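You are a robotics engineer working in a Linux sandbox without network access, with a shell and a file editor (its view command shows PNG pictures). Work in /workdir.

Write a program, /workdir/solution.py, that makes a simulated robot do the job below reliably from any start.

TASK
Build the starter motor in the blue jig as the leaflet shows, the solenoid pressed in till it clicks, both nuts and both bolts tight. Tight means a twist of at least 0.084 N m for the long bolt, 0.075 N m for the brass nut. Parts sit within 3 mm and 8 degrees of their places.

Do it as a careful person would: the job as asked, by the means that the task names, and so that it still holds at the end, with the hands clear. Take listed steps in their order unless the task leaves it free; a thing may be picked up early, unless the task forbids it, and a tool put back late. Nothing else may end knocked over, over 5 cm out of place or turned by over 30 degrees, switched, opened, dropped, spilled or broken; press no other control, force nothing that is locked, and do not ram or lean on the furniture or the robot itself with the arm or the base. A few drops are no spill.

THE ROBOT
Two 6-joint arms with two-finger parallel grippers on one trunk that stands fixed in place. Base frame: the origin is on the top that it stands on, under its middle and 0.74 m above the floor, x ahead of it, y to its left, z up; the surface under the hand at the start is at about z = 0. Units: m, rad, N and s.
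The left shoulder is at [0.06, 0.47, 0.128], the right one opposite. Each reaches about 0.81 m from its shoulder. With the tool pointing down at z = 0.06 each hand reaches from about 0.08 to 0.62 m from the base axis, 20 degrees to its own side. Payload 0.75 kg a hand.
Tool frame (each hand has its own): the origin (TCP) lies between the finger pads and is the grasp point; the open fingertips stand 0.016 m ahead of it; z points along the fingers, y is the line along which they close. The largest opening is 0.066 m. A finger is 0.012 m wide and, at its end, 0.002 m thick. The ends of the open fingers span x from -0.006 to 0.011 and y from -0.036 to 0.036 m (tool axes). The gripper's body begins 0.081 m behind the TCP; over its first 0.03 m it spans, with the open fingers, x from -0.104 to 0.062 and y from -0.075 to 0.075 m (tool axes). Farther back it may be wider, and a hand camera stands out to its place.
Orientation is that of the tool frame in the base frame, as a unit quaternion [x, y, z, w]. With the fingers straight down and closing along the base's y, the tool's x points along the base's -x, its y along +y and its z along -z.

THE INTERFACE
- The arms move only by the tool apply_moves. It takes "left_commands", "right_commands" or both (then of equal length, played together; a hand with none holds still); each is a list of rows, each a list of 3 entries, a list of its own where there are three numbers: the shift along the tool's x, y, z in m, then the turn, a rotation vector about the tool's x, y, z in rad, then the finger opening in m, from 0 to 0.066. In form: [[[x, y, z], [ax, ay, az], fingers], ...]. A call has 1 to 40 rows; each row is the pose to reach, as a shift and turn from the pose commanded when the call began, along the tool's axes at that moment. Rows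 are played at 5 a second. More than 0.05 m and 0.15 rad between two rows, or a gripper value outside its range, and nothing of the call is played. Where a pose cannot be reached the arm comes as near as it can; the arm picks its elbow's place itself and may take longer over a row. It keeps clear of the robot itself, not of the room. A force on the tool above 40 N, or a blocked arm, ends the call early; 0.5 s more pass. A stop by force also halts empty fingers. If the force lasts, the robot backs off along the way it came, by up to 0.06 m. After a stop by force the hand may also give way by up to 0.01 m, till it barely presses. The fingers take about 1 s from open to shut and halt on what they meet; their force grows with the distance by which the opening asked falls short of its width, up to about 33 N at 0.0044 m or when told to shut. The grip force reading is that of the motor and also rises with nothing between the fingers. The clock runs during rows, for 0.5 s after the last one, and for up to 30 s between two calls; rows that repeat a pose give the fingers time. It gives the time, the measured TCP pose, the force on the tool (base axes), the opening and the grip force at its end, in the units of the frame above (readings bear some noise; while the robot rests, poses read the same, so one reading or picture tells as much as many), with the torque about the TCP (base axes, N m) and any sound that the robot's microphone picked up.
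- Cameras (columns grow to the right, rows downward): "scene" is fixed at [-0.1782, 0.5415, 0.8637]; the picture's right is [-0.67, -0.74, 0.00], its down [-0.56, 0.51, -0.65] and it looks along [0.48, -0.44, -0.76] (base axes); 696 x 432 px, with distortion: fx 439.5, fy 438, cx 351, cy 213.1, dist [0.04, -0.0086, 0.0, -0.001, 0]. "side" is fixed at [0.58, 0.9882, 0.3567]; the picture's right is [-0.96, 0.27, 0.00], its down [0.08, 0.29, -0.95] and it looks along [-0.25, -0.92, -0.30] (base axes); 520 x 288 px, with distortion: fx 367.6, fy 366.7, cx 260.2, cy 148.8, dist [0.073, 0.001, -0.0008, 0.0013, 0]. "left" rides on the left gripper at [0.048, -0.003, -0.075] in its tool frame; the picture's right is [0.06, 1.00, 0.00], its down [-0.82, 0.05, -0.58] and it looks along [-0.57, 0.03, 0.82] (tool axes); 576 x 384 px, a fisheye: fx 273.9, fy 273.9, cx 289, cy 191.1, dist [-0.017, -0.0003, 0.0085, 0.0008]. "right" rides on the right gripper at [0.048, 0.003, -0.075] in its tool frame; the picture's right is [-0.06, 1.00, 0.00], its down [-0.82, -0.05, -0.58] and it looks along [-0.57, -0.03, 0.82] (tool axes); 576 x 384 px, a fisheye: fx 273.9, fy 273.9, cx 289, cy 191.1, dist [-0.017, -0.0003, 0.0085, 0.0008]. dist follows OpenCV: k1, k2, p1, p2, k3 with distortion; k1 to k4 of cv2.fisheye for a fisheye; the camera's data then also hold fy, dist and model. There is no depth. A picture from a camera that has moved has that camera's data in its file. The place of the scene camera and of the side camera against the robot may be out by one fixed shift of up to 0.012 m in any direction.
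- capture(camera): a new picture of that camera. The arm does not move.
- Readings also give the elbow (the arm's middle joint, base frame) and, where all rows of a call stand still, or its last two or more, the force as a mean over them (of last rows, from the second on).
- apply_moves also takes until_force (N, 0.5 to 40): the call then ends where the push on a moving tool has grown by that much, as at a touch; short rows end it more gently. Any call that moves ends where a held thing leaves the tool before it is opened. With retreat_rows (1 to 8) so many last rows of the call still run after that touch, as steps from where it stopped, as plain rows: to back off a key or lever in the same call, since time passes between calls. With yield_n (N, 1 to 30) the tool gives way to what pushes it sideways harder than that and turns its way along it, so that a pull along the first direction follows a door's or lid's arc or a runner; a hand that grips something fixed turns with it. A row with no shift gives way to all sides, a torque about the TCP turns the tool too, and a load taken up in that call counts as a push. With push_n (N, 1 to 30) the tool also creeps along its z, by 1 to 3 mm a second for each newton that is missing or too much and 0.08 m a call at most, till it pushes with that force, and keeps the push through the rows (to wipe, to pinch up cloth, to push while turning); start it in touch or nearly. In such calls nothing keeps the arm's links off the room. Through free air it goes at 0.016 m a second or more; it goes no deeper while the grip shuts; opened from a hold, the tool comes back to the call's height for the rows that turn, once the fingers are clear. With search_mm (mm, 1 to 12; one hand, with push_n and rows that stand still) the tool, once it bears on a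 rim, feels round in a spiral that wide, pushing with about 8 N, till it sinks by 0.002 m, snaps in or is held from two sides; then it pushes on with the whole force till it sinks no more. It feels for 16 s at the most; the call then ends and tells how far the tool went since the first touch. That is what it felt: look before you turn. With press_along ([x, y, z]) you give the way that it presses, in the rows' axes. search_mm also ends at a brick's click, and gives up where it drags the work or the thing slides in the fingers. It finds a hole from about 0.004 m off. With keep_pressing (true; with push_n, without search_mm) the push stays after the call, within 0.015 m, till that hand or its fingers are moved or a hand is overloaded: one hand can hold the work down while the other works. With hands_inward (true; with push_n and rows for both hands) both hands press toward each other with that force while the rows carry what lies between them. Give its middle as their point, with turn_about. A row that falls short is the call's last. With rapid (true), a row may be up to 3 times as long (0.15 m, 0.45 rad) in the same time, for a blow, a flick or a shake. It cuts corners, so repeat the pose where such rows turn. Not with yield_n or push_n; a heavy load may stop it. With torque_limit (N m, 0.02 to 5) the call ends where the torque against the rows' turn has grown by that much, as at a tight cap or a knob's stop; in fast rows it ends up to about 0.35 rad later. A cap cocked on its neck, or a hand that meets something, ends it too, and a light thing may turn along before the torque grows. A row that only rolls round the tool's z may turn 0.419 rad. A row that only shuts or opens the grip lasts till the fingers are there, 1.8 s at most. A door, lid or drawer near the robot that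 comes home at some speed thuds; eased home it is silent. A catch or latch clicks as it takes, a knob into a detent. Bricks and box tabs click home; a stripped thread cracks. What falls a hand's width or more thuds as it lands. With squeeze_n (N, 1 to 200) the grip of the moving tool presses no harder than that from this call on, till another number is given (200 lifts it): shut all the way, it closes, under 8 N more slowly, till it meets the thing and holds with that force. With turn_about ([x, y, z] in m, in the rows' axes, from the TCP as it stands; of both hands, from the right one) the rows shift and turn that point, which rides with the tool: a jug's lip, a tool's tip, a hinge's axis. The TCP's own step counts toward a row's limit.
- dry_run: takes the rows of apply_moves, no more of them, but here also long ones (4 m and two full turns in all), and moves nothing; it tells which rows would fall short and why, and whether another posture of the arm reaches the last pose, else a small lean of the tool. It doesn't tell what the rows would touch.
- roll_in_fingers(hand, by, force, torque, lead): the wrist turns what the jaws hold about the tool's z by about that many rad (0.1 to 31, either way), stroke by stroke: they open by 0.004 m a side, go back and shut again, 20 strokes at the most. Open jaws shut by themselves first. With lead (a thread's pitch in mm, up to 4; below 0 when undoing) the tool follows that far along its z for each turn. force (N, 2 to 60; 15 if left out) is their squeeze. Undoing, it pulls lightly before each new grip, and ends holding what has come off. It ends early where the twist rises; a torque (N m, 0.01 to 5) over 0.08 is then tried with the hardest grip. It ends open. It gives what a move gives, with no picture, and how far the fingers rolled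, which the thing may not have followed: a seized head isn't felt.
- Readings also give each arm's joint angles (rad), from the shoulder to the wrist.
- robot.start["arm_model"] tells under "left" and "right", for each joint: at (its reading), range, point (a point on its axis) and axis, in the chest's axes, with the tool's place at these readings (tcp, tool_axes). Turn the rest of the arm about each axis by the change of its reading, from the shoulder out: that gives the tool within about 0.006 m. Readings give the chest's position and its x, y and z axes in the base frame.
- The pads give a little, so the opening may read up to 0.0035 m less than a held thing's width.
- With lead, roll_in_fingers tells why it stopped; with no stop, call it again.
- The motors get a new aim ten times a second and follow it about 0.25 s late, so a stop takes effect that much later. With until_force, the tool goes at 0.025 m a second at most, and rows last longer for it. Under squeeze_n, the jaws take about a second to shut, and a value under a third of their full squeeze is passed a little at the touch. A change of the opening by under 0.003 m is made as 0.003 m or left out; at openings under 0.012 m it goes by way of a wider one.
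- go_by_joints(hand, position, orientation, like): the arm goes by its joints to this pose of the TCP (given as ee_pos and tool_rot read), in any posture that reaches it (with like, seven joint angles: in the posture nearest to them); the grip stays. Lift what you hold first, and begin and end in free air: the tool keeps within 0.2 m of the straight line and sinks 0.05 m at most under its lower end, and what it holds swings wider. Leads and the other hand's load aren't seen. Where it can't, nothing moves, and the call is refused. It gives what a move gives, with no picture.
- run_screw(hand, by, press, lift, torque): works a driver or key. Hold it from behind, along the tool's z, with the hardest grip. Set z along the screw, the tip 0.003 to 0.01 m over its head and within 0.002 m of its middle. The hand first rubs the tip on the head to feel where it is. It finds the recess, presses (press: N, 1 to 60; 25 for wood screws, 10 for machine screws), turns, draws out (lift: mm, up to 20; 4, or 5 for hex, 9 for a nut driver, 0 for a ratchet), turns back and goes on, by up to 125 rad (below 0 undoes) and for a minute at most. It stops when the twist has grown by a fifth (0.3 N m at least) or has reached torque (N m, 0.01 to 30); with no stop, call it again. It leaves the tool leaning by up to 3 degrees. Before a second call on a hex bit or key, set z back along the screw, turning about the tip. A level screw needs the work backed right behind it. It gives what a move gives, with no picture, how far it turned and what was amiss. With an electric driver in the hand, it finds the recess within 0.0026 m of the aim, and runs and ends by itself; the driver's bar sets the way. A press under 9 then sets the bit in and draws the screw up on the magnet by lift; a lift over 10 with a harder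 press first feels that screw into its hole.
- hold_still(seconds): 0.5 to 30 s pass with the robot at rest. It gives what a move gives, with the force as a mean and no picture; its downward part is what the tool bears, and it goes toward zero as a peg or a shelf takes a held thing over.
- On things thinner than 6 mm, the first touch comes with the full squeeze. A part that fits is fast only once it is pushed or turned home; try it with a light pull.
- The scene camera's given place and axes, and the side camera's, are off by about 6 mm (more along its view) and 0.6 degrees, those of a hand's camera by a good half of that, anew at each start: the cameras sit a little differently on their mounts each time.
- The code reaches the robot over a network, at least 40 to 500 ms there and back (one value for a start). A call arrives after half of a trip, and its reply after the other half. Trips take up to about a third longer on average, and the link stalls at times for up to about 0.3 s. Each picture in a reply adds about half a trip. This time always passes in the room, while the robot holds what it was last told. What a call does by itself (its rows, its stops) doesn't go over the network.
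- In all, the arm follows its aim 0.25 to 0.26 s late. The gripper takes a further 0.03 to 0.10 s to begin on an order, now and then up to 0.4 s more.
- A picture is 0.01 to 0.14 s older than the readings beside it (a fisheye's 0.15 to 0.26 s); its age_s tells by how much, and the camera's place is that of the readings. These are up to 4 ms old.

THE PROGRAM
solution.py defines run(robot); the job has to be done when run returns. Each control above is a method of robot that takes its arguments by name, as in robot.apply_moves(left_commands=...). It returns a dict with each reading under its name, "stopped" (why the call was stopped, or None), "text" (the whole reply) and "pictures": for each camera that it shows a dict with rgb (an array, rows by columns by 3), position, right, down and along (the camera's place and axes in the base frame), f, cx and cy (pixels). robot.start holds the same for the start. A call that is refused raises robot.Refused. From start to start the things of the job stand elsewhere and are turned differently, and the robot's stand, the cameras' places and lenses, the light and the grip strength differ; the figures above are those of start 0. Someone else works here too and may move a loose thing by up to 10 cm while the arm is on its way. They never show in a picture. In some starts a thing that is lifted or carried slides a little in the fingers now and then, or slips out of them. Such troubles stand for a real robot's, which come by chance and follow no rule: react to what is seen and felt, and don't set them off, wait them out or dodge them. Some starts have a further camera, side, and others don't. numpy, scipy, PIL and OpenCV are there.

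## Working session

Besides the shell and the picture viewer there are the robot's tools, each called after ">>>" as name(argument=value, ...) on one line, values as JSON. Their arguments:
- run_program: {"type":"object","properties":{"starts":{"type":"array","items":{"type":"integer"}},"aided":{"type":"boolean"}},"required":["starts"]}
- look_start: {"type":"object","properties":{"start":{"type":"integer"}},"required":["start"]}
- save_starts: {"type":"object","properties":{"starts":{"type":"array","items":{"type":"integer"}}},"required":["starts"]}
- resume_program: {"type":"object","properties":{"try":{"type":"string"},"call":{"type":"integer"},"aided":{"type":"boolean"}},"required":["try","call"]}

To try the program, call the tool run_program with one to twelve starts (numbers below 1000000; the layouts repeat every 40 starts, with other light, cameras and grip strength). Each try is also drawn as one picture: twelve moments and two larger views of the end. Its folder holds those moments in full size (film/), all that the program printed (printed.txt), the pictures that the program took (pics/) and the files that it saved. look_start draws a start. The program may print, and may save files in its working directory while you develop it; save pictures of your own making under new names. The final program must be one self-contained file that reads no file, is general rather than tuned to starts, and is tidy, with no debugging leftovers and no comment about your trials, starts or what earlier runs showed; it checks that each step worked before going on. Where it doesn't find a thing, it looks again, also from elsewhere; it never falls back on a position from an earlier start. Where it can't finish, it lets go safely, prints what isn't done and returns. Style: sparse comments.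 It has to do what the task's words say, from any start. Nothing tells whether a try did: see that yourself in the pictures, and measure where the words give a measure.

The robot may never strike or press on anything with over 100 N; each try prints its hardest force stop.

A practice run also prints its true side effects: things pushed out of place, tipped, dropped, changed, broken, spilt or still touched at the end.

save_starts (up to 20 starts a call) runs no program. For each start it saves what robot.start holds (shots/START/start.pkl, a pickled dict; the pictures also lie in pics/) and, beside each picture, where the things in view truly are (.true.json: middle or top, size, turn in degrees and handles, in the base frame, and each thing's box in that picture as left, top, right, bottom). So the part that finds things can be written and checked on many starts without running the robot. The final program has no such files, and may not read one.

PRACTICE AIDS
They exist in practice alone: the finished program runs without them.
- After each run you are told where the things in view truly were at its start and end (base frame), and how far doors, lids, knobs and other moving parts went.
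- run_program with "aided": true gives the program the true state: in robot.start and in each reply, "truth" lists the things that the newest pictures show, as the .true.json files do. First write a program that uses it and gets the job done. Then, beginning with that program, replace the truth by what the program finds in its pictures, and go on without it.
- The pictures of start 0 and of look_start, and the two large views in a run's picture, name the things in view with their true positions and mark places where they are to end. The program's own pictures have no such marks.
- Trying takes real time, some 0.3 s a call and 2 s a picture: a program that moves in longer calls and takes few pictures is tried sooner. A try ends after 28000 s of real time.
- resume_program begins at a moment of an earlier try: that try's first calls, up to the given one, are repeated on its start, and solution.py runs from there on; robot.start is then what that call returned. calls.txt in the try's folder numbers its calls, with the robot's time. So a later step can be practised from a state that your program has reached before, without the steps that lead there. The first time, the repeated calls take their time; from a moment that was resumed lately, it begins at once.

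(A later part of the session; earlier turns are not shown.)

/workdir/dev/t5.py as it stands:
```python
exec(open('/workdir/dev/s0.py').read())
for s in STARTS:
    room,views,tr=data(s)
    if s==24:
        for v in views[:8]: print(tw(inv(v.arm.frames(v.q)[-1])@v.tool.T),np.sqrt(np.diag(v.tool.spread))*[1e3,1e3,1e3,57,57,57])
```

View /workdir/tmp/o.png

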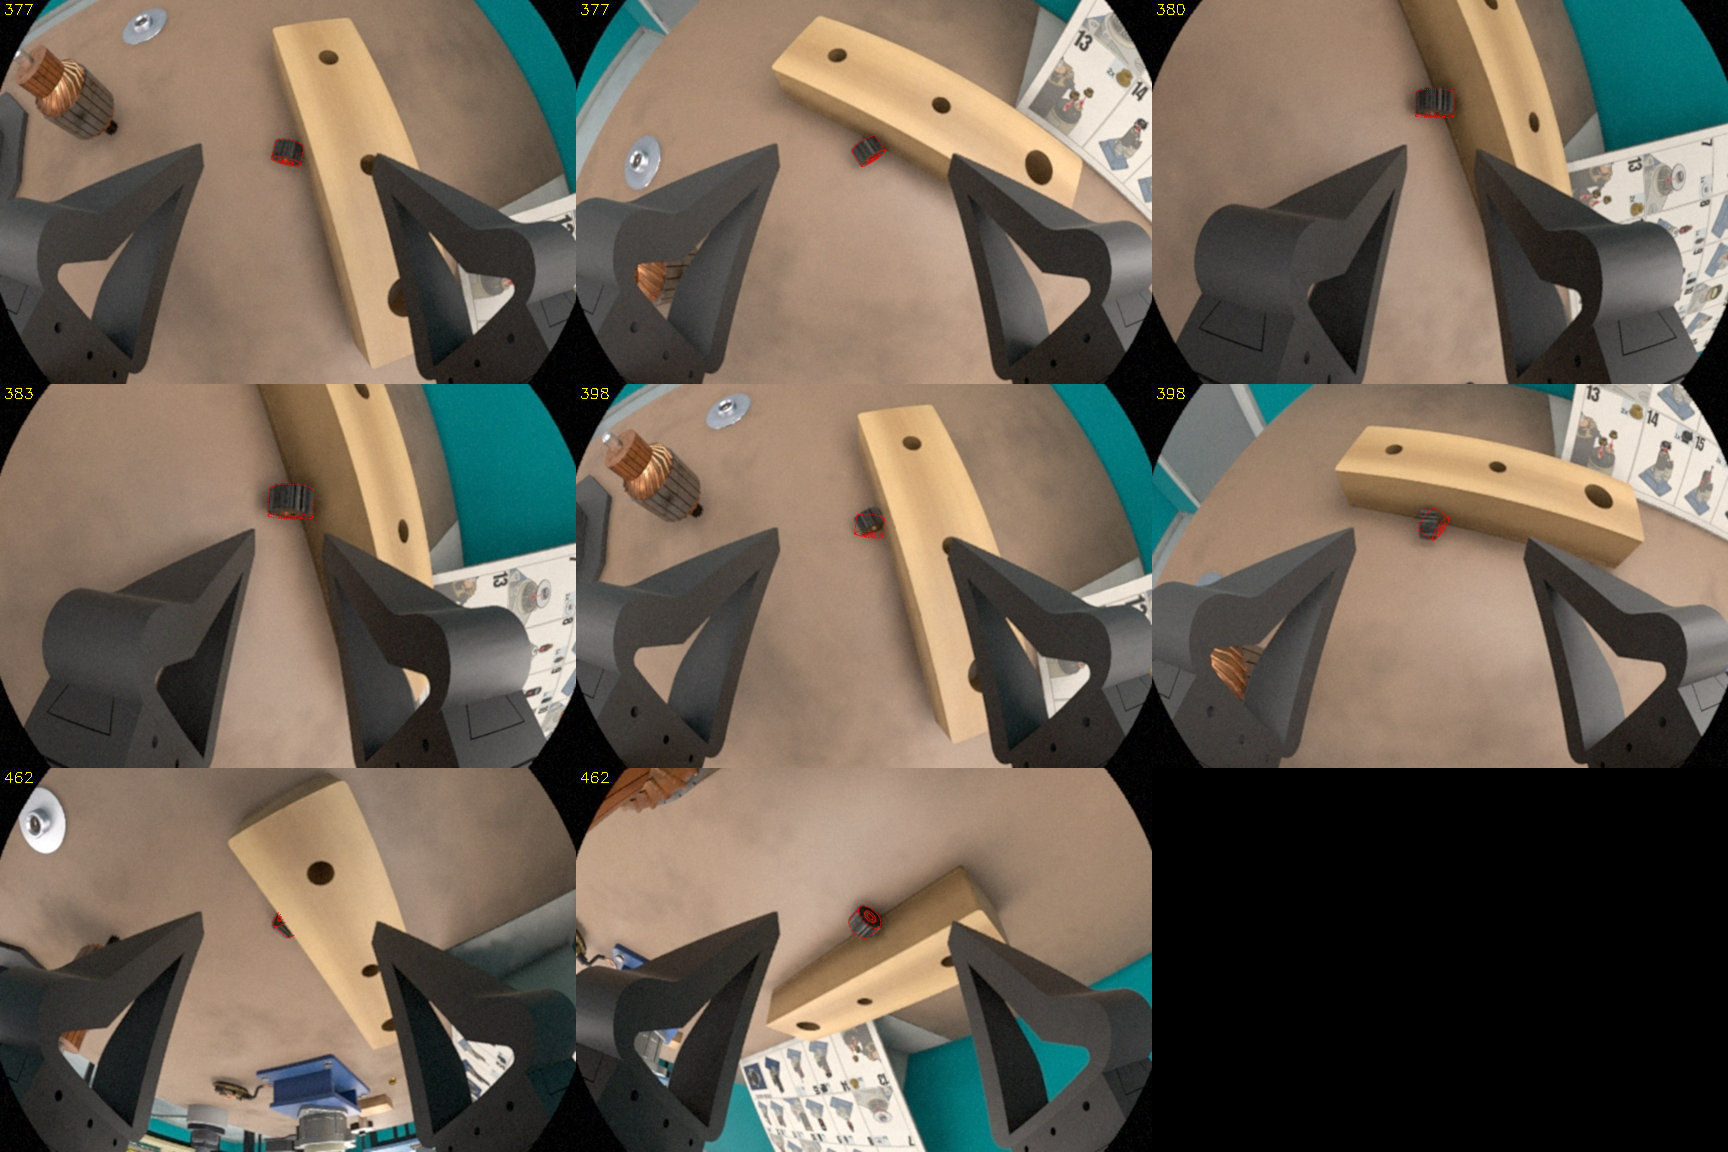

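```bash
cd /workdir; ls src; wc -l src/*; cat src/h_plan.py
```

```text
a_geom.py
b_solid.py
c_models.py
d_vision.py
e_arm.py
f_room.py
g_look.py
h_plan.py
i_skills.py
j_screws.py
k_find.py
k_survey.py
l_job.py
   110 src/a_geom.py
   208 src/b_solid.py
   168 src/c_models.py
   254 src/d_vision.py
   289 src/e_arm.py
   271 src/f_room.py
   182 src/g_look.py
   305 src/h_plan.py
   387 src/i_skills.py
   163 src/j_screws.py
   323 src/k_find.py
   126 src/k_survey.py
   180 src/l_job.py
  2966 total


# ---------------------------------------------------------------- choosing grasps

BACK, HOVER = 0.055, 0.018
AZIMUTHS = np.arange(0, 360, 15)
TILTS = (0, 10, 20, 30, 40, 50, 60, 75, 90)
PICKING = ((0, 0.02, 0), (0, 0.012, 0.2), (0, 0.007, 0.6), (0.002, 0.012, 1.0), (0.002, 0.007, 1.4), (0.005, 0.012, 1.8))
RESTING = ((0, 0.012, 0), (0, 0.006, 0.3), (0.004, 0.006, 1.5))


class Pinch:
    """A band of a part (mm), from where the fingertips end, to close on along its y turned by one of these angles."""

    def __init__(self, end, back, width, at=(0, 0), angles=AZIMUTHS, tilt=90, cost=0.0):
        self.end, self.length, self.width = shift(*np.r_[at, end] * MM) @ ry(np.pi * (back < end)), abs(back - end) * MM, width * MM
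        self.angles, self.tilt, self.cost, self.flips = angles, tilt, cost, (0, np.pi) if any(at) else (0,)

    def tool(self, tilt, flip):
        along = np.clip(self.length / 2, 0.003, 0.008)
        height = along * np.cos(tilt) + PAD_HALF * abs(np.sin(tilt))
        return self.end @ shift(z=height) @ rz(flip) @ ry(tilt) @ DOWN @ shift(-PAD, 0, along - TIP)


class Part:
    def __init__(self, weight, pinches, keyed=False, stands=True):
        self.weight, self.keyed, self.stands = weight, keyed, stands
        kinds = [(pinch, tilt, flip) for pinch in pinches for flip in pinch.flips
                 for tilt in sorted({*TILTS, *np.negative(TILTS)}) if abs(tilt) <= pinch.tilt]
        self.pinches = [kind[0] for kind in kinds]
        self.picking = [way for way in PICKING if way[0] < pinches[0].length - 0.0035]
        self.tools = spin(2, AZIMUTHS * DEG)[:, None] @ [pinch.tool(tilt * DEG, flip) for pinch, tilt, flip in kinds]
        self.widths = np.tile([pinch.width for pinch in self.pinches], (len(AZIMUTHS), 1))
        self.merit = np.array([np.where(np.isin(AZIMUTHS, pinch.angles), -pinch.cost - abs(tilt) / 50, -np.inf)
                               for pinch, tilt, _ in kinds]).T


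SIXTHS, ASKEW = range(0, 360, 60), range(15, 360, 30)
PARTS = {
    'nose': Part(3, [Pinch(55, 66.6, 18.3, (0, 39.6), [270], 50), Pinch(55, 66.6, 6.1, (0, 33.5), range(45, 136, 15), 50, 0.3),
                     Pinch(11, 0, 49.4, tilt=50)], keyed=True),
    'pinion': Part(2, [Pinch(63, 76, 25.8), Pinch(42, 56, 39.2, cost=0.5), Pinch(50, 36, 39.2, tilt=60)]),
    'ring': Part(0.5, [Pinch(14, 25, 60, tilt=60), Pinch(11, 0, 60, tilt=60)]),
    'carrier': Part(1, [Pinch(67.7, 76, 32.1, (-7.6, 0), [90, 210, 330], 50), Pinch(56, 65, 43.8, cost=0.5),
                        Pinch(42, 26, 11, tilt=60)], stands=False),
    'planet': Part(0.2, [Pinch(4, 12, 18, tilt=60)]),
    'bearing': Part(0.3, [Pinch(3, 10.5, 21, tilt=40)]),
    'armature': Part(4, [Pinch(91, 107, 27.8), Pinch(52, 70, 44.4, cost=0.5)], stands=False),
    'barrel': Part(5.7, [Pinch(73, 90, 2.5, (0, 31.3), tilt=50)]),
    'plunger': Part(1.3, [Pinch(29, 44, 21.8)]),
    'solenoid': Part(6, [Pinch(47, 63, 53), Pinch(38, 54, 53, cost=0.1)], keyed=True),
    'brushes': Part(0.5, [Pinch(3, 11.6, 55.6, angles=[45, 135, 225, 315], tilt=50)], keyed=True),
    'cover': Part(0.7, [Pinch(27, 37.5, 20.2, tilt=50)], keyed=True),
    'nut': Part(0.1, [Pinch(3, 9, 12.8, angles=SIXTHS, tilt=50), Pinch(3, 9, 12.8, angles=ASKEW, tilt=50, cost=0.5),
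                      Pinch(5, -1, 16.6, tilt=50)]),
    'bolt': Part(0.2, [Pinch(127.5, 134, 10.4, angles=SIXTHS, tilt=50), Pinch(127.5, 134, 10.4, angles=ASKEW, tilt=50, cost=0.5)],
                 stands=False),
}


LIFT = 0.03
REGRASP = 1.5
ANCHORS = [(0.19, 0), *[(x, side * y) for x, y in ((0.2, 0.16), (0.36, 0.2), (0.32, 0.34), (0.46, 0.1), (0.48, 0.33))
                        for side in (1, -1)]]


class Seat:
    """Where a part goes, in mm on another one: the heights at which to line it up, and how far it may slide home alone."""

    def __init__(self, name, on, place, gates, drop=0, slop=2.5, through=None, hides=()):
        self.name, self.place, self.gates = name, np.array(place) * MM, np.array(gates) * MM
        self.slop, self.hides, self.names = slop * MM, hides, (on, through or on)
        self.ways = [(height * MM, 0.006, height / 12) for height in np.linspace(0, drop, drop // 3 + 1)]
        self.on = self.socket = self.thing = self.screwing = None
        self.yaw, self.catches, self.detours = 0.0, 0, 0

    def find_in(self, room):
        self.on, self.socket = (room.named(name)[0] for name in self.names)

    def at(self, height):
        """The part's pose at this height over the seat; high up, it is in line with the ear that it has to enter."""
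        T = upright(self.on.T) @ pose(self.place)
        if self.socket is not self.on:
            share = np.clip((height - 0.045) / 0.055, 0, 1)
            T = T @ between(EZ, unit(apply(inv(T), self.ear) * (share, share, 1)))
        return T @ shift(z=height) @ rz(self.yaw)

    @property
    def ear(self):
        return apply(self.socket.T, (*self.place[:2], 0.015))


def reachable(arm, tools, rise, load=0.0):
    """How easily the arm reaches these tool poses and those behind and above them: 0 at best, -inf if not at all."""
    poses = np.array([tools, tools @ shift(z=-BACK), shift(z=rise) @ tools])
    q, plinth = arm.solve(poses), (*arm.shoulder[:2, 3], 0.045)
    reach, strain = slack(q).min(0), np.maximum(moment(q[0], load) - arm.ease, 0)
    away = (np.linalg.norm(apply(poses, HAND_BALLS[:, :3]) - plinth, axis=-1) - HAND_BALLS[:, 3]).min((0, -1))
    stretch = np.maximum(0.8 - np.minimum(q[0], q[2])[..., 2], 0)
    ease = np.minimum(reach / 0.25 - 1, 0) - np.maximum(0.13 - away, 0) / 0.008
    ease -= 0.5 * strain ** 2 + 3 * np.maximum(strain - 1, 0) + 8 * load * stretch ** 2
    return np.where((reach > 0.03) & (np.abs(q - q[0]).max((0, -1)) < 0.9), ease, -np.inf)


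def rate(room, arm, tools, widths, rise, ways, skip=(), wanted=True, least=0.0003, load=0.0):
    """Rates tool poses, each with the best of the (height, spare opening, cost) ways that leave the hand room."""
    score = np.where(wanted, reachable(arm, tools, rise, load), -np.inf)
    roomy, chosen = np.full(score.shape, -np.inf), np.zeros((*score.shape, 2))
    for height, spare, cost in ways:
        for width in np.unique(widths):
            k = np.isfinite(score) & (widths == width) & (roomy < -cost)
            if k.any():
                free = np.full(k.sum(), 0.004)
                for back in (0, 0.015, 0.035, BACK):
                    live = free > least
                    if live.any():
                        q = arm.solve(shift(z=height) @ tools[k][live] @ shift(z=-back))
                        free[live] = np.minimum(free[live], room.clearance(
                            arm, q, min(width + spare, OPEN), 0.004, skip, np.zeros((0, 4)), load=False))
                merit = np.where(free > least, free / 0.004 - 1 - cost, -np.inf)
                chosen[k] = np.where((merit > roomy[k])[:, None], (height, spare), chosen[k])
                roomy[k] = np.maximum(roomy[k], merit)
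    return score + roomy, chosen


def has_room(room, arm, tool, width, ways):
    return np.isfinite(rate(room, arm, tool[None], np.array([width]), 0.01, ways, least=-0.001)[0][0])


def swing(thing, T, tools):
    """The cost of the part's weight turning it about the fingers' closing line."""
    lever = apply(T, thing.shape.centre) - (tools @ (PAD, 0, 0.01, 1))[..., :3]
    return (PARTS[thing.name].weight * (np.cross(lever, EZ) * tools[..., :3, 1]).sum(-1) / 0.06) ** 2


def crowding(room, tools, spare=0.025):
    """The cost of the hand's body passing close by what is built."""
    skin, free = thinned(shape_of('palm').skin, 0.012), np.full(len(tools), spare)
    points = np.concatenate([apply(tools @ shift(z=-back), skin) for back in (0, BACK / 2, BACK)], 1)
    for thing in room.things:
        if thing.seated and not thing.covered:
            i, j = np.nonzero(np.linalg.norm(points - thing.middle, axis=-1) < thing.shape.radius + spare)
            if len(i):
                np.minimum.at(free, i, thing.shape.distance(apply(inv(thing.T), points[i, j]), spare))
    return 3 * (1 - free / spare)


def roll_of(q):
    return q[..., 5] - q[..., 0]


def free_spots(room, thing, attitude):
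    """Places on the bench with room for the part in this attitude, from one side to the other."""
    radius = np.linalg.norm(apply(attitude, thing.shape.skin)[:, :2], axis=1).max()
    grid = np.stack(np.meshgrid(np.arange(0.14, 0.6, 0.01), np.arange(-0.45, 0.46, 0.01)), -1).reshape(-1, 2)
    taken = np.concatenate([apply(t.T, t.shape.skin[:400])[:, :2] for t in room.things if t is not thing])
    free = np.minimum(cKDTree(taken).query(grid)[0],
                      (np.linalg.norm(grid[:, None] - room.posts[:, :2], axis=-1) - room.posts[:, 3]).min(1)) - radius
    merit = np.where(free > 0.015, np.minimum(free, 0.07), -1) - 0.35 * np.linalg.norm(grid - np.array(ANCHORS)[:, None], axis=-1)
    return thinned(grid[merit.argmax(1)], 0.05)


class Plan:
    """The ways to bring a part to its seat: at once, or by setting it down to take it anew."""

    def __init__(self, room, thing, seat):
        self.room, self.thing, self.seat, self.part = room, thing, seat, PARTS[thing.name]
        for arm in room.arms:
            arm.forget()
        seat.yaw, self.lift = 0.0, room.lift(thing)
        self.seats = np.array([rate(room, arm, seat.at(0) @ self.part.tools, self.part.widths, seat.gates[0] + HOVER, seat.ways,
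                                    [thing], np.isfinite(self.part.merit) | (not self.part.keyed), load=0.8 * self.part.weight)[0]
                               for arm in room.arms])
        self.seat_rolls = np.array([roll_of(arm.solve(seat.at(0) @ self.part.tools)) for arm in room.arms])
        self.rests, self.up = None, next((-arm.grip[2, :3] for arm in room.arms if arm.held is thing), thing.T[2, :3])

    def grasps(self, T, lift=LIFT, wanted=True, least=0.0003):
        """Rates every grasp of both arms for the part at this pose."""
        part, was = self.part, self.thing.T
        self.thing.T, held = T, [arm.held for arm in self.room.arms]
        for arm in self.room.arms:
            arm.held = None
        scores, ways = zip(*(rate(self.room, arm, T @ part.tools, part.widths, lift, part.picking, least=least,
                                  wanted=np.isfinite(part.merit) & wanted, load=part.weight) for arm in self.room.arms))
        for arm, thing in zip(self.room.arms, held):
            arm.held = thing
        self.thing.T = was
        scores = np.array(scores) - swing(self.thing, T, T @ part.tools)
        k = np.isfinite(scores).any(0)
        scores[:, k] -= crowding(self.room, T @ part.tools[k])
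        return scores, np.array(ways)

    def straight_in(self, T):
        """Rates every grasp for the way from this pose to the seat."""
        rolls = np.array([roll_of(arm.solve(T @ self.part.tools)) for arm in self.room.arms])
        if self.part.keyed:
            return self.part.merit + self.seats - 0.04 * (rolls - self.seat_rolls) ** 2
        return self.part.merit + (self.seats[:, None] - 0.04 * (rolls[:, :, None] - self.seat_rolls[:, None]) ** 2).max(2)

    def lay_out(self):
        """Lists poses in which to set the part down, and rates grasps there by reach alone."""
        thing, part, shape = self.thing, self.part, self.thing.shape
        attitudes = [shape.resting(EZ)] * part.stands
        for up in (self.up, unit(self.up * [1, 1, 0] + 1e-3 * EX)):
            rest = shape.resting(up)
            if 1 < lean_of(rest) < 2.4 and len(attitudes) == part.stands:
                attitudes.append(rest)
        self.rests, tables = [], []
        for rest in attitudes:
            tools = rest @ part.tools
            lowest = np.array([[(hand_points(width + 0.012)[0] @ T[2, :3]).min() + T[2, 3] for T, width in zip(*row)]
                               for row in zip(tools, part.widths)])
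            k = np.isfinite(part.merit) & (lowest > -0.003) & (tools[..., 2, 3] - HAND * tools[..., 2, 2] > LINK_RADIUS)
            for spot in free_spots(self.room, thing, rest):
                for yaw in np.arange(12) * np.pi / 6:
                    T, table = shift(*spot) @ rz(yaw), np.full((2, *k.shape), -np.inf, 'f4')
                    table[:, k] = [reachable(arm, T @ tools[k], LIFT, part.weight) for arm in self.room.arms]
                    table[:, k] -= swing(thing, rest, tools[k])
                    self.rests.append(T @ rest)
                    tables.append(table)
        self.rests, self.tables = np.array(self.rests), np.array(tables)
        self.checked = np.zeros(len(tables), bool)
        self.last_leg = np.array([(table + self.straight_in(T)).max() for T, table in zip(self.rests, tables)])

    def best_rest(self, arrival):
        """The best pose to set the part down in, given the rating of the way to each; with its rating."""
        if self.rests is None:
            self.lay_out()
        for _ in range(40):
            onward = (self.tables + self.last_leg[:, None, None, None]).max(0) + self.part.merit - REGRASP
            score = arrival() + np.maximum(self.last_leg, (self.tables + onward).max((1, 2, 3))) - REGRASP
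            n = score.argmax()
            if self.checked[n] or not np.isfinite(score[n]):
                return n, score[n]
            self.tables[n], self.checked[n] = self.grasps(self.rests[n], LIFT, np.isfinite(self.tables[n]).any(0))[0], True
            self.last_leg[n] = (self.tables[n] + self.straight_in(self.rests[n])).max()
        score = np.where(self.checked, score, -np.inf)
        return score.argmax(), score.max()

    def pick(self, failed):
        """The arm, the grasp, its (height, spare opening), and whether it leads straight to the seat."""
        picks, ways = self.grasps(self.thing.T, self.lift)
        if not np.isfinite(picks).any():
            picks, ways = self.grasps(self.thing.T, self.lift, least=-0.002)
        turns = self.part.tools[..., :3, :3]
        for arm, k in failed:
            picks[self.room.arms.index(arm)] -= 0.1 + 0.7 * np.exp(4 * ((turns * turns[k]).sum((-1, -2)) - 3))
        if self.up[2] < -0.7:
            slanted = picks.max(0) - 9 * (turns[..., 2, 2] > 0.8)
            self.up = unit(turns[np.unravel_index(slanted.argmax(), slanted.shape)][:, 2] * [-1, -1, 0] + 1e-3 * EX)
        score, direct = picks + self.straight_in(self.thing.T), True
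        if score.max() < -REGRASP - 1 and np.isfinite(picks).any():
            n, worth = self.best_rest(lambda: (self.tables + picks + self.part.merit).max((1, 2, 3)))
            if worth > score.max():
                score, direct = picks + self.part.merit + self.tables[n], False
        if not np.isfinite(score.max()):
            self.thing.lost = True
            raise Trouble(f'no grasp was found for the {self.thing.name}')
        side, *k = np.unravel_index(score.argmax(), score.shape)
        log('plan', self.room.arms[side].name, k, direct, score.max(), self.part.merit[tuple(k)], ways[side][tuple(k)] / MM)
        return self.room.arms[side], tuple(k), ways[side][tuple(k)], direct

    def reach_with(self, arm, goals, rise, ways):
        """Rates these poses of the held part for the grip that the arm has on it."""
        tools = goals @ inv(arm.grip)
        score, chosen = rate(self.room, arm, tools, np.full(len(goals), arm.width), rise, ways, load=0.8 * arm.load)
        return score - 0.04 * (roll_of(arm.solve(tools)) - roll_of(arm.q)) ** 2, chosen

    def arrivals(self, arm):
        """Rates the poses in which to set the held part down, for the grip that the arm has on it."""
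        if self.rests is None:
            self.lay_out()
        return self.reach_with(arm, self.rests, LIFT, RESTING)

    def way_in(self, arm):
        """Turns the seat to suit the present grip; gives the (height, spare opening) to let go at, unless a new grip is better."""
        seat = self.seat
        seat.yaw = 0.0
        yaws = np.zeros(1) if self.part.keyed else np.arange(48) * np.pi / 24
        score, ways = self.reach_with(arm, seat.at(0) @ spin(2, yaws), seat.gates[0] + HOVER, seat.ways)
        log('insert', score.max(), ways[score.argmax()] / MM)
        if not np.isfinite(score.max()):
            return None
        if score.max() < -REGRASP - 1:
            arrival = self.arrivals(arm)[0]
            if self.best_rest(lambda: arrival)[1] - seat.detours > score.max():
                return None
        seat.yaw = yaws[score.argmax()]
        return tuple(ways[score.argmax()])

    def goal_on_bench(self, arm):
        """Where to set the held part down, and how; if it can't be brought to rest, it is lowered as it is held."""
        (arrival, chosen), goals = self.arrivals(arm), self.rests
        n, worth = self.best_rest(lambda: arrival)
        if not np.isfinite(arrival).any():
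            shape, held = self.thing.shape, pose(axes=arm.part[:3, :3])
            held[:3, 3] = -np.r_[apply(held, shape.middle)[:2], apply(held, shape.skin)[:, 2].min()]
            spots = free_spots(self.room, self.thing, held)
            goals = np.concatenate([shift(*spot) @ spin(2, AZIMUTHS * DEG) @ held for spot in spots])
            arrival, chosen = self.reach_with(arm, goals, LIFT, [*RESTING, (0.01, 0.006, 3), (0.02, 0.006, 5)])
        n = n if np.isfinite(worth) else arrival.argmax()
        log('rest', worth, tw(goals[n]), arrival[n], self.checked.sum())
        if not np.isfinite(arrival[n]):
            raise Trouble(f'no place was found to set the {self.thing.name} down')
        return goals[n], chosen[n]
```

```bash
cd /workdir; cat src/l_job.py; cat tmp/t5.py
```

```text
# ---------------------------------------------------------------- the job

def seats():
    """The leaflet's steps."""
    return [
        Seat('nose', 'jig', (0, 0, 42.9), [19]),
        Seat('pinion', 'nose', (0, 0, -22.8), [97], drop=24),
        Seat('ring', 'nose', (0, 0, 55.6), [17], hides=['pinion']),
        Seat('carrier', 'nose', (0, 0, -1.1), [88, 66], drop=24),
        *[Seat('planet', 'carrier', (*pin, 64.7), [21], drop=9) for pin in PLANET_PINS],
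        Seat('bearing', 'nose', (0, 0, 77.6), [9], slop=1.5, hides=['carrier', 'planet']),
        Seat('armature', 'nose', (0, 0, 63.6), [31]),
        Seat('barrel', 'nose', (0, 0, 67.6), [122, 26], hides=['ring', 'bearing']),
        Seat('plunger', 'nose', (*SIDE_BORE, 41.2), [31], drop=12),
        Seat('solenoid', 'nose', (*SIDE_BORE, 62), [31, 11], hides=['plunger']),
        Seat('brushes', 'nose', (0, 0, 157.6), [36, 20]),
        Seat('nut', 'solenoid', (*STUDS[0], 89.8), [14], drop=9),
        Seat('nut', 'solenoid', (*STUDS[1], 87), [16.8], drop=9),
        Seat('cover', 'nose', (0, 0, 157.4), [33, 15], hides=['armature']),
        *[Seat('bolt', 'nose', (*ear, 63.9), [123, 45, 7], slop=2.2, through='cover') for ear in EARS]]


class Job:
    def __init__(self, robot):
        self.room, self.todo, self.placing = Room(robot), [], None
        self.fitter = Fitter(self.room)
        *parts, one, other = seats()
        self.catch = next(seat for seat in parts if seat.name == 'solenoid')
        for seat in parts:
            after = {'solenoid': ['click'], 'nut': ['tighten']}.get(seat.name, [])
            self.todo += [(action, seat) for action in ['place', *after]]
        self.todo += [('place', one), ('place', other), ('snug', other), ('tighten', one), ('tighten', other)]

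    def work(self):
        if not self.room.things:
            survey(self.room, ['rack', 'pad', 'stand', *(seat.name for seat in seats())])
        while self.todo:
            action, seat = self.todo[0]
            checkpoint(self, action + ' ' + seat.name)
            getattr(self, action)(seat)
            self.todo.pop(0)
            self.mend()

    def mend(self):
        """Presses the solenoid in again if it was heard to pop out."""
        if not self.room.latched and ('click', self.catch) not in self.todo:
            self.click(self.catch)

    def loose(self, seat):
        """The part to take next; it is looked for if it has got lost, and elsewhere if it can't be taken where it seems to be."""
        things = [t for t in self.room.named(seat.name) if not t.seated]
        thing = min(things, key=lambda t: (not t.lost, norm(t.middle - seat.on.middle)))
        thing.tries += 1
        thing.lost |= thing.tries == 5
        thing.misses += [thing.middle] * bool(thing.lost)
        if thing.lost and norm((thing.middle - seat.at(0)[:3, 3])[:2]) < 0.04:
            self.fitter.look_into(thing, seat)
        for way, shunned in zip(WAYS_OF_LOOKING, (thing.misses * (thing.tries == 5 or len(thing.misses) > 1), [])):
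            if thing.lost:
                search(self.room, thing, way, shunned)
        return thing

    def carry(self, thing, seat, failed):
        """Takes a part to its seat or, where it has to be taken anew for that, to a free spot on the bench."""
        fitter, arm = self.fitter, self.room.holder
        if arm:
            fitter.withdraw(arm)
            plan, direct = Plan(self.room, thing, seat), True
        else:
            examine(self.room, thing)
            plan = Plan(self.room, thing, seat)
            arm, k, way, direct = plan.pick(failed)
            failed.append((arm, k))
            fitter.take(arm, thing, plan.part.tools[k], plan.part.widths[k], *way)
        for _ in range(2 * direct):
            arm.forget()
            if way := plan.way_in(arm):
                try:
                    fitter.insert(arm, seat, *way)
                    fitter.inspect(thing, seat)
                    return
                except Trouble as trouble:
                    log('TROUBLE in insert', trouble)
                    if not arm.held:
                        raise
                    fitter.withdraw(arm)
        seat.detours += direct
        fitter.set_down(arm, Plan(self.room, thing, seat) if direct else plan)
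        thing.examined = not direct and thing.name != 'carrier'
        failed.clear()

    def place(self, seat):
        seat.find_in(self.room)
        if seat is self.catch:
            self.room.sounds.clear()
        self.placing, failed, reason = seat, [], "it didn't stay there"
        for _ in range(12):
            try:
                thing = self.room.holder.held if self.room.holder else self.loose(seat)
                if thing.lost:
                    reason = "it wasn't found"
                    break
                if not thing.seated:
                    self.carry(thing, seat, failed)
                if thing.seated:
                    seat.thing, seat.screwing = thing, None
                    for other in self.room.things:
                        other.covered |= other.name in seat.hides
                    return
            except Trouble as trouble:
                reason = trouble
                log('TROUBLE', trouble)
                dev_trouble(self)
            if seat.catches > 45:
                break
        raise Trouble(f"the {seat.name} couldn't be put in its place: {reason}")

    def click(self, seat):
        for attempt in range(5):
            if self.room.latched:
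                seat.thing.T = shift(z=seat.at(-0.0012)[2, 3] - seat.thing.T[2, 3]) @ seat.thing.T
                return
            if attempt and not self.fitter.look_into(seat.thing, seat):
                self.place(seat)
            with contextlib.suppress(Trouble):
                self.fitter.click_in(seat.thing, seat.on)
        if not self.room.latched:
            raise Trouble("the solenoid didn't click")

    def snug(self, seat):
        """Leaves a bolt just short of home, so that the cover stays level while the other one is tightened."""
        self.tighten(seat, 0.0018)

    def tighten(self, seat, short=0.0):
        """Runs a screw home; one that is gone, or whose thread hasn't caught, is put on anew."""
        reason = "it didn't come tight"
        for _ in range(16):
            screwing = seat.screwing = seat.screwing or Screwing(self.fitter, seat)
            try:
                if screwing.run(short):
                    return
            except Trouble as trouble:
                reason = trouble
                log('TROUBLE', trouble)
                dev_trouble(self)
            if screwing.misses > 4 or screwing.left <= -ENGAGED:
                if screwing.misses <= 4 and screwing.higher < 0.003:
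                    break
                seat.thing.seated, seat.thing.lost, seat.thing.T = False, True, seat.at(0)
                self.place(seat)
        raise Trouble(f"a {seat.name} didn't run home: {reason}")

    def clear_away(self):
        """Sets down what is still held and takes both hands away."""
        for _ in range(2):
            with contextlib.suppress(Trouble):
                if arm := self.room.holder:
                    self.fitter.withdraw(arm)
                    self.fitter.set_down(arm, Plan(self.room, arm.held, self.placing))
        for arm in self.room.arms:
            with contextlib.suppress(Trouble):
                if arm.held:
                    self.fitter.lower(arm, lambda z, T=arm.part: shift(z=z - T[2, 3]) @ T, 0)
                    self.fitter.let_go(arm, 0.01)
                self.room.rise(arm)
            with contextlib.suppress(Trouble):
                self.room.park(arm)


def run(robot):
    job = Job(robot)
    try:
        job.work()
        print('The starter motor is built.')
    except Trouble as trouble:
        print(f'Stopped: {trouble}. Not done:', ', '.join(f'{action} {seat.name}' for action, seat in job.todo))
    finally:
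        job.clear_away()
import sys; sys.argv=['x']
exec(open('/workdir/dev/off.py').read())
np.set_printoptions(precision=2)
import time
for run,call in (('066_start1023',1190),('066_start1002',461),('066_start1004',488)):
    job=load(run,call); room=job.room; t=time.process_time()
    seat=job.todo[0][1]; seat.find_in(room); th=job.loose(seat)
    plan=Plan(room,th,seat); arm,k,way,direct=plan.pick([])
    T=th.T@plan.part.tools[k]
    print(run,th.name,th.middle,arm.name,direct,'crowd',crowding(room,T[None]),arm.solve(T),time.process_time()-t)
    if not direct:
        arm.held,arm.grip,arm.width,arm.load=th,inv(plan.part.tools[k]),plan.part.widths[k],plan.part.weight; arm.q=arm.solve(shift(z=0.03)@T)
        print('way_in',plan.way_in(arm)); plan.goal_on_bench(arm)
    if th.name=='barrel':
        for yaw in np.arange(24)*15*DEG:
            g=seat.at(0)@rz(yaw)@plan.part.tools[k]; q=arm.solve(np.array([g,shift(z=seat.gates[0]+HOVER)@g]))
            r=reachable(arm,g,seat.gates[0]+HOVER,0.8*5.7)
            if np.isfinite(r): print(round(yaw/DEG),r.round(2),q,moment(q,0.8*5.7))
```

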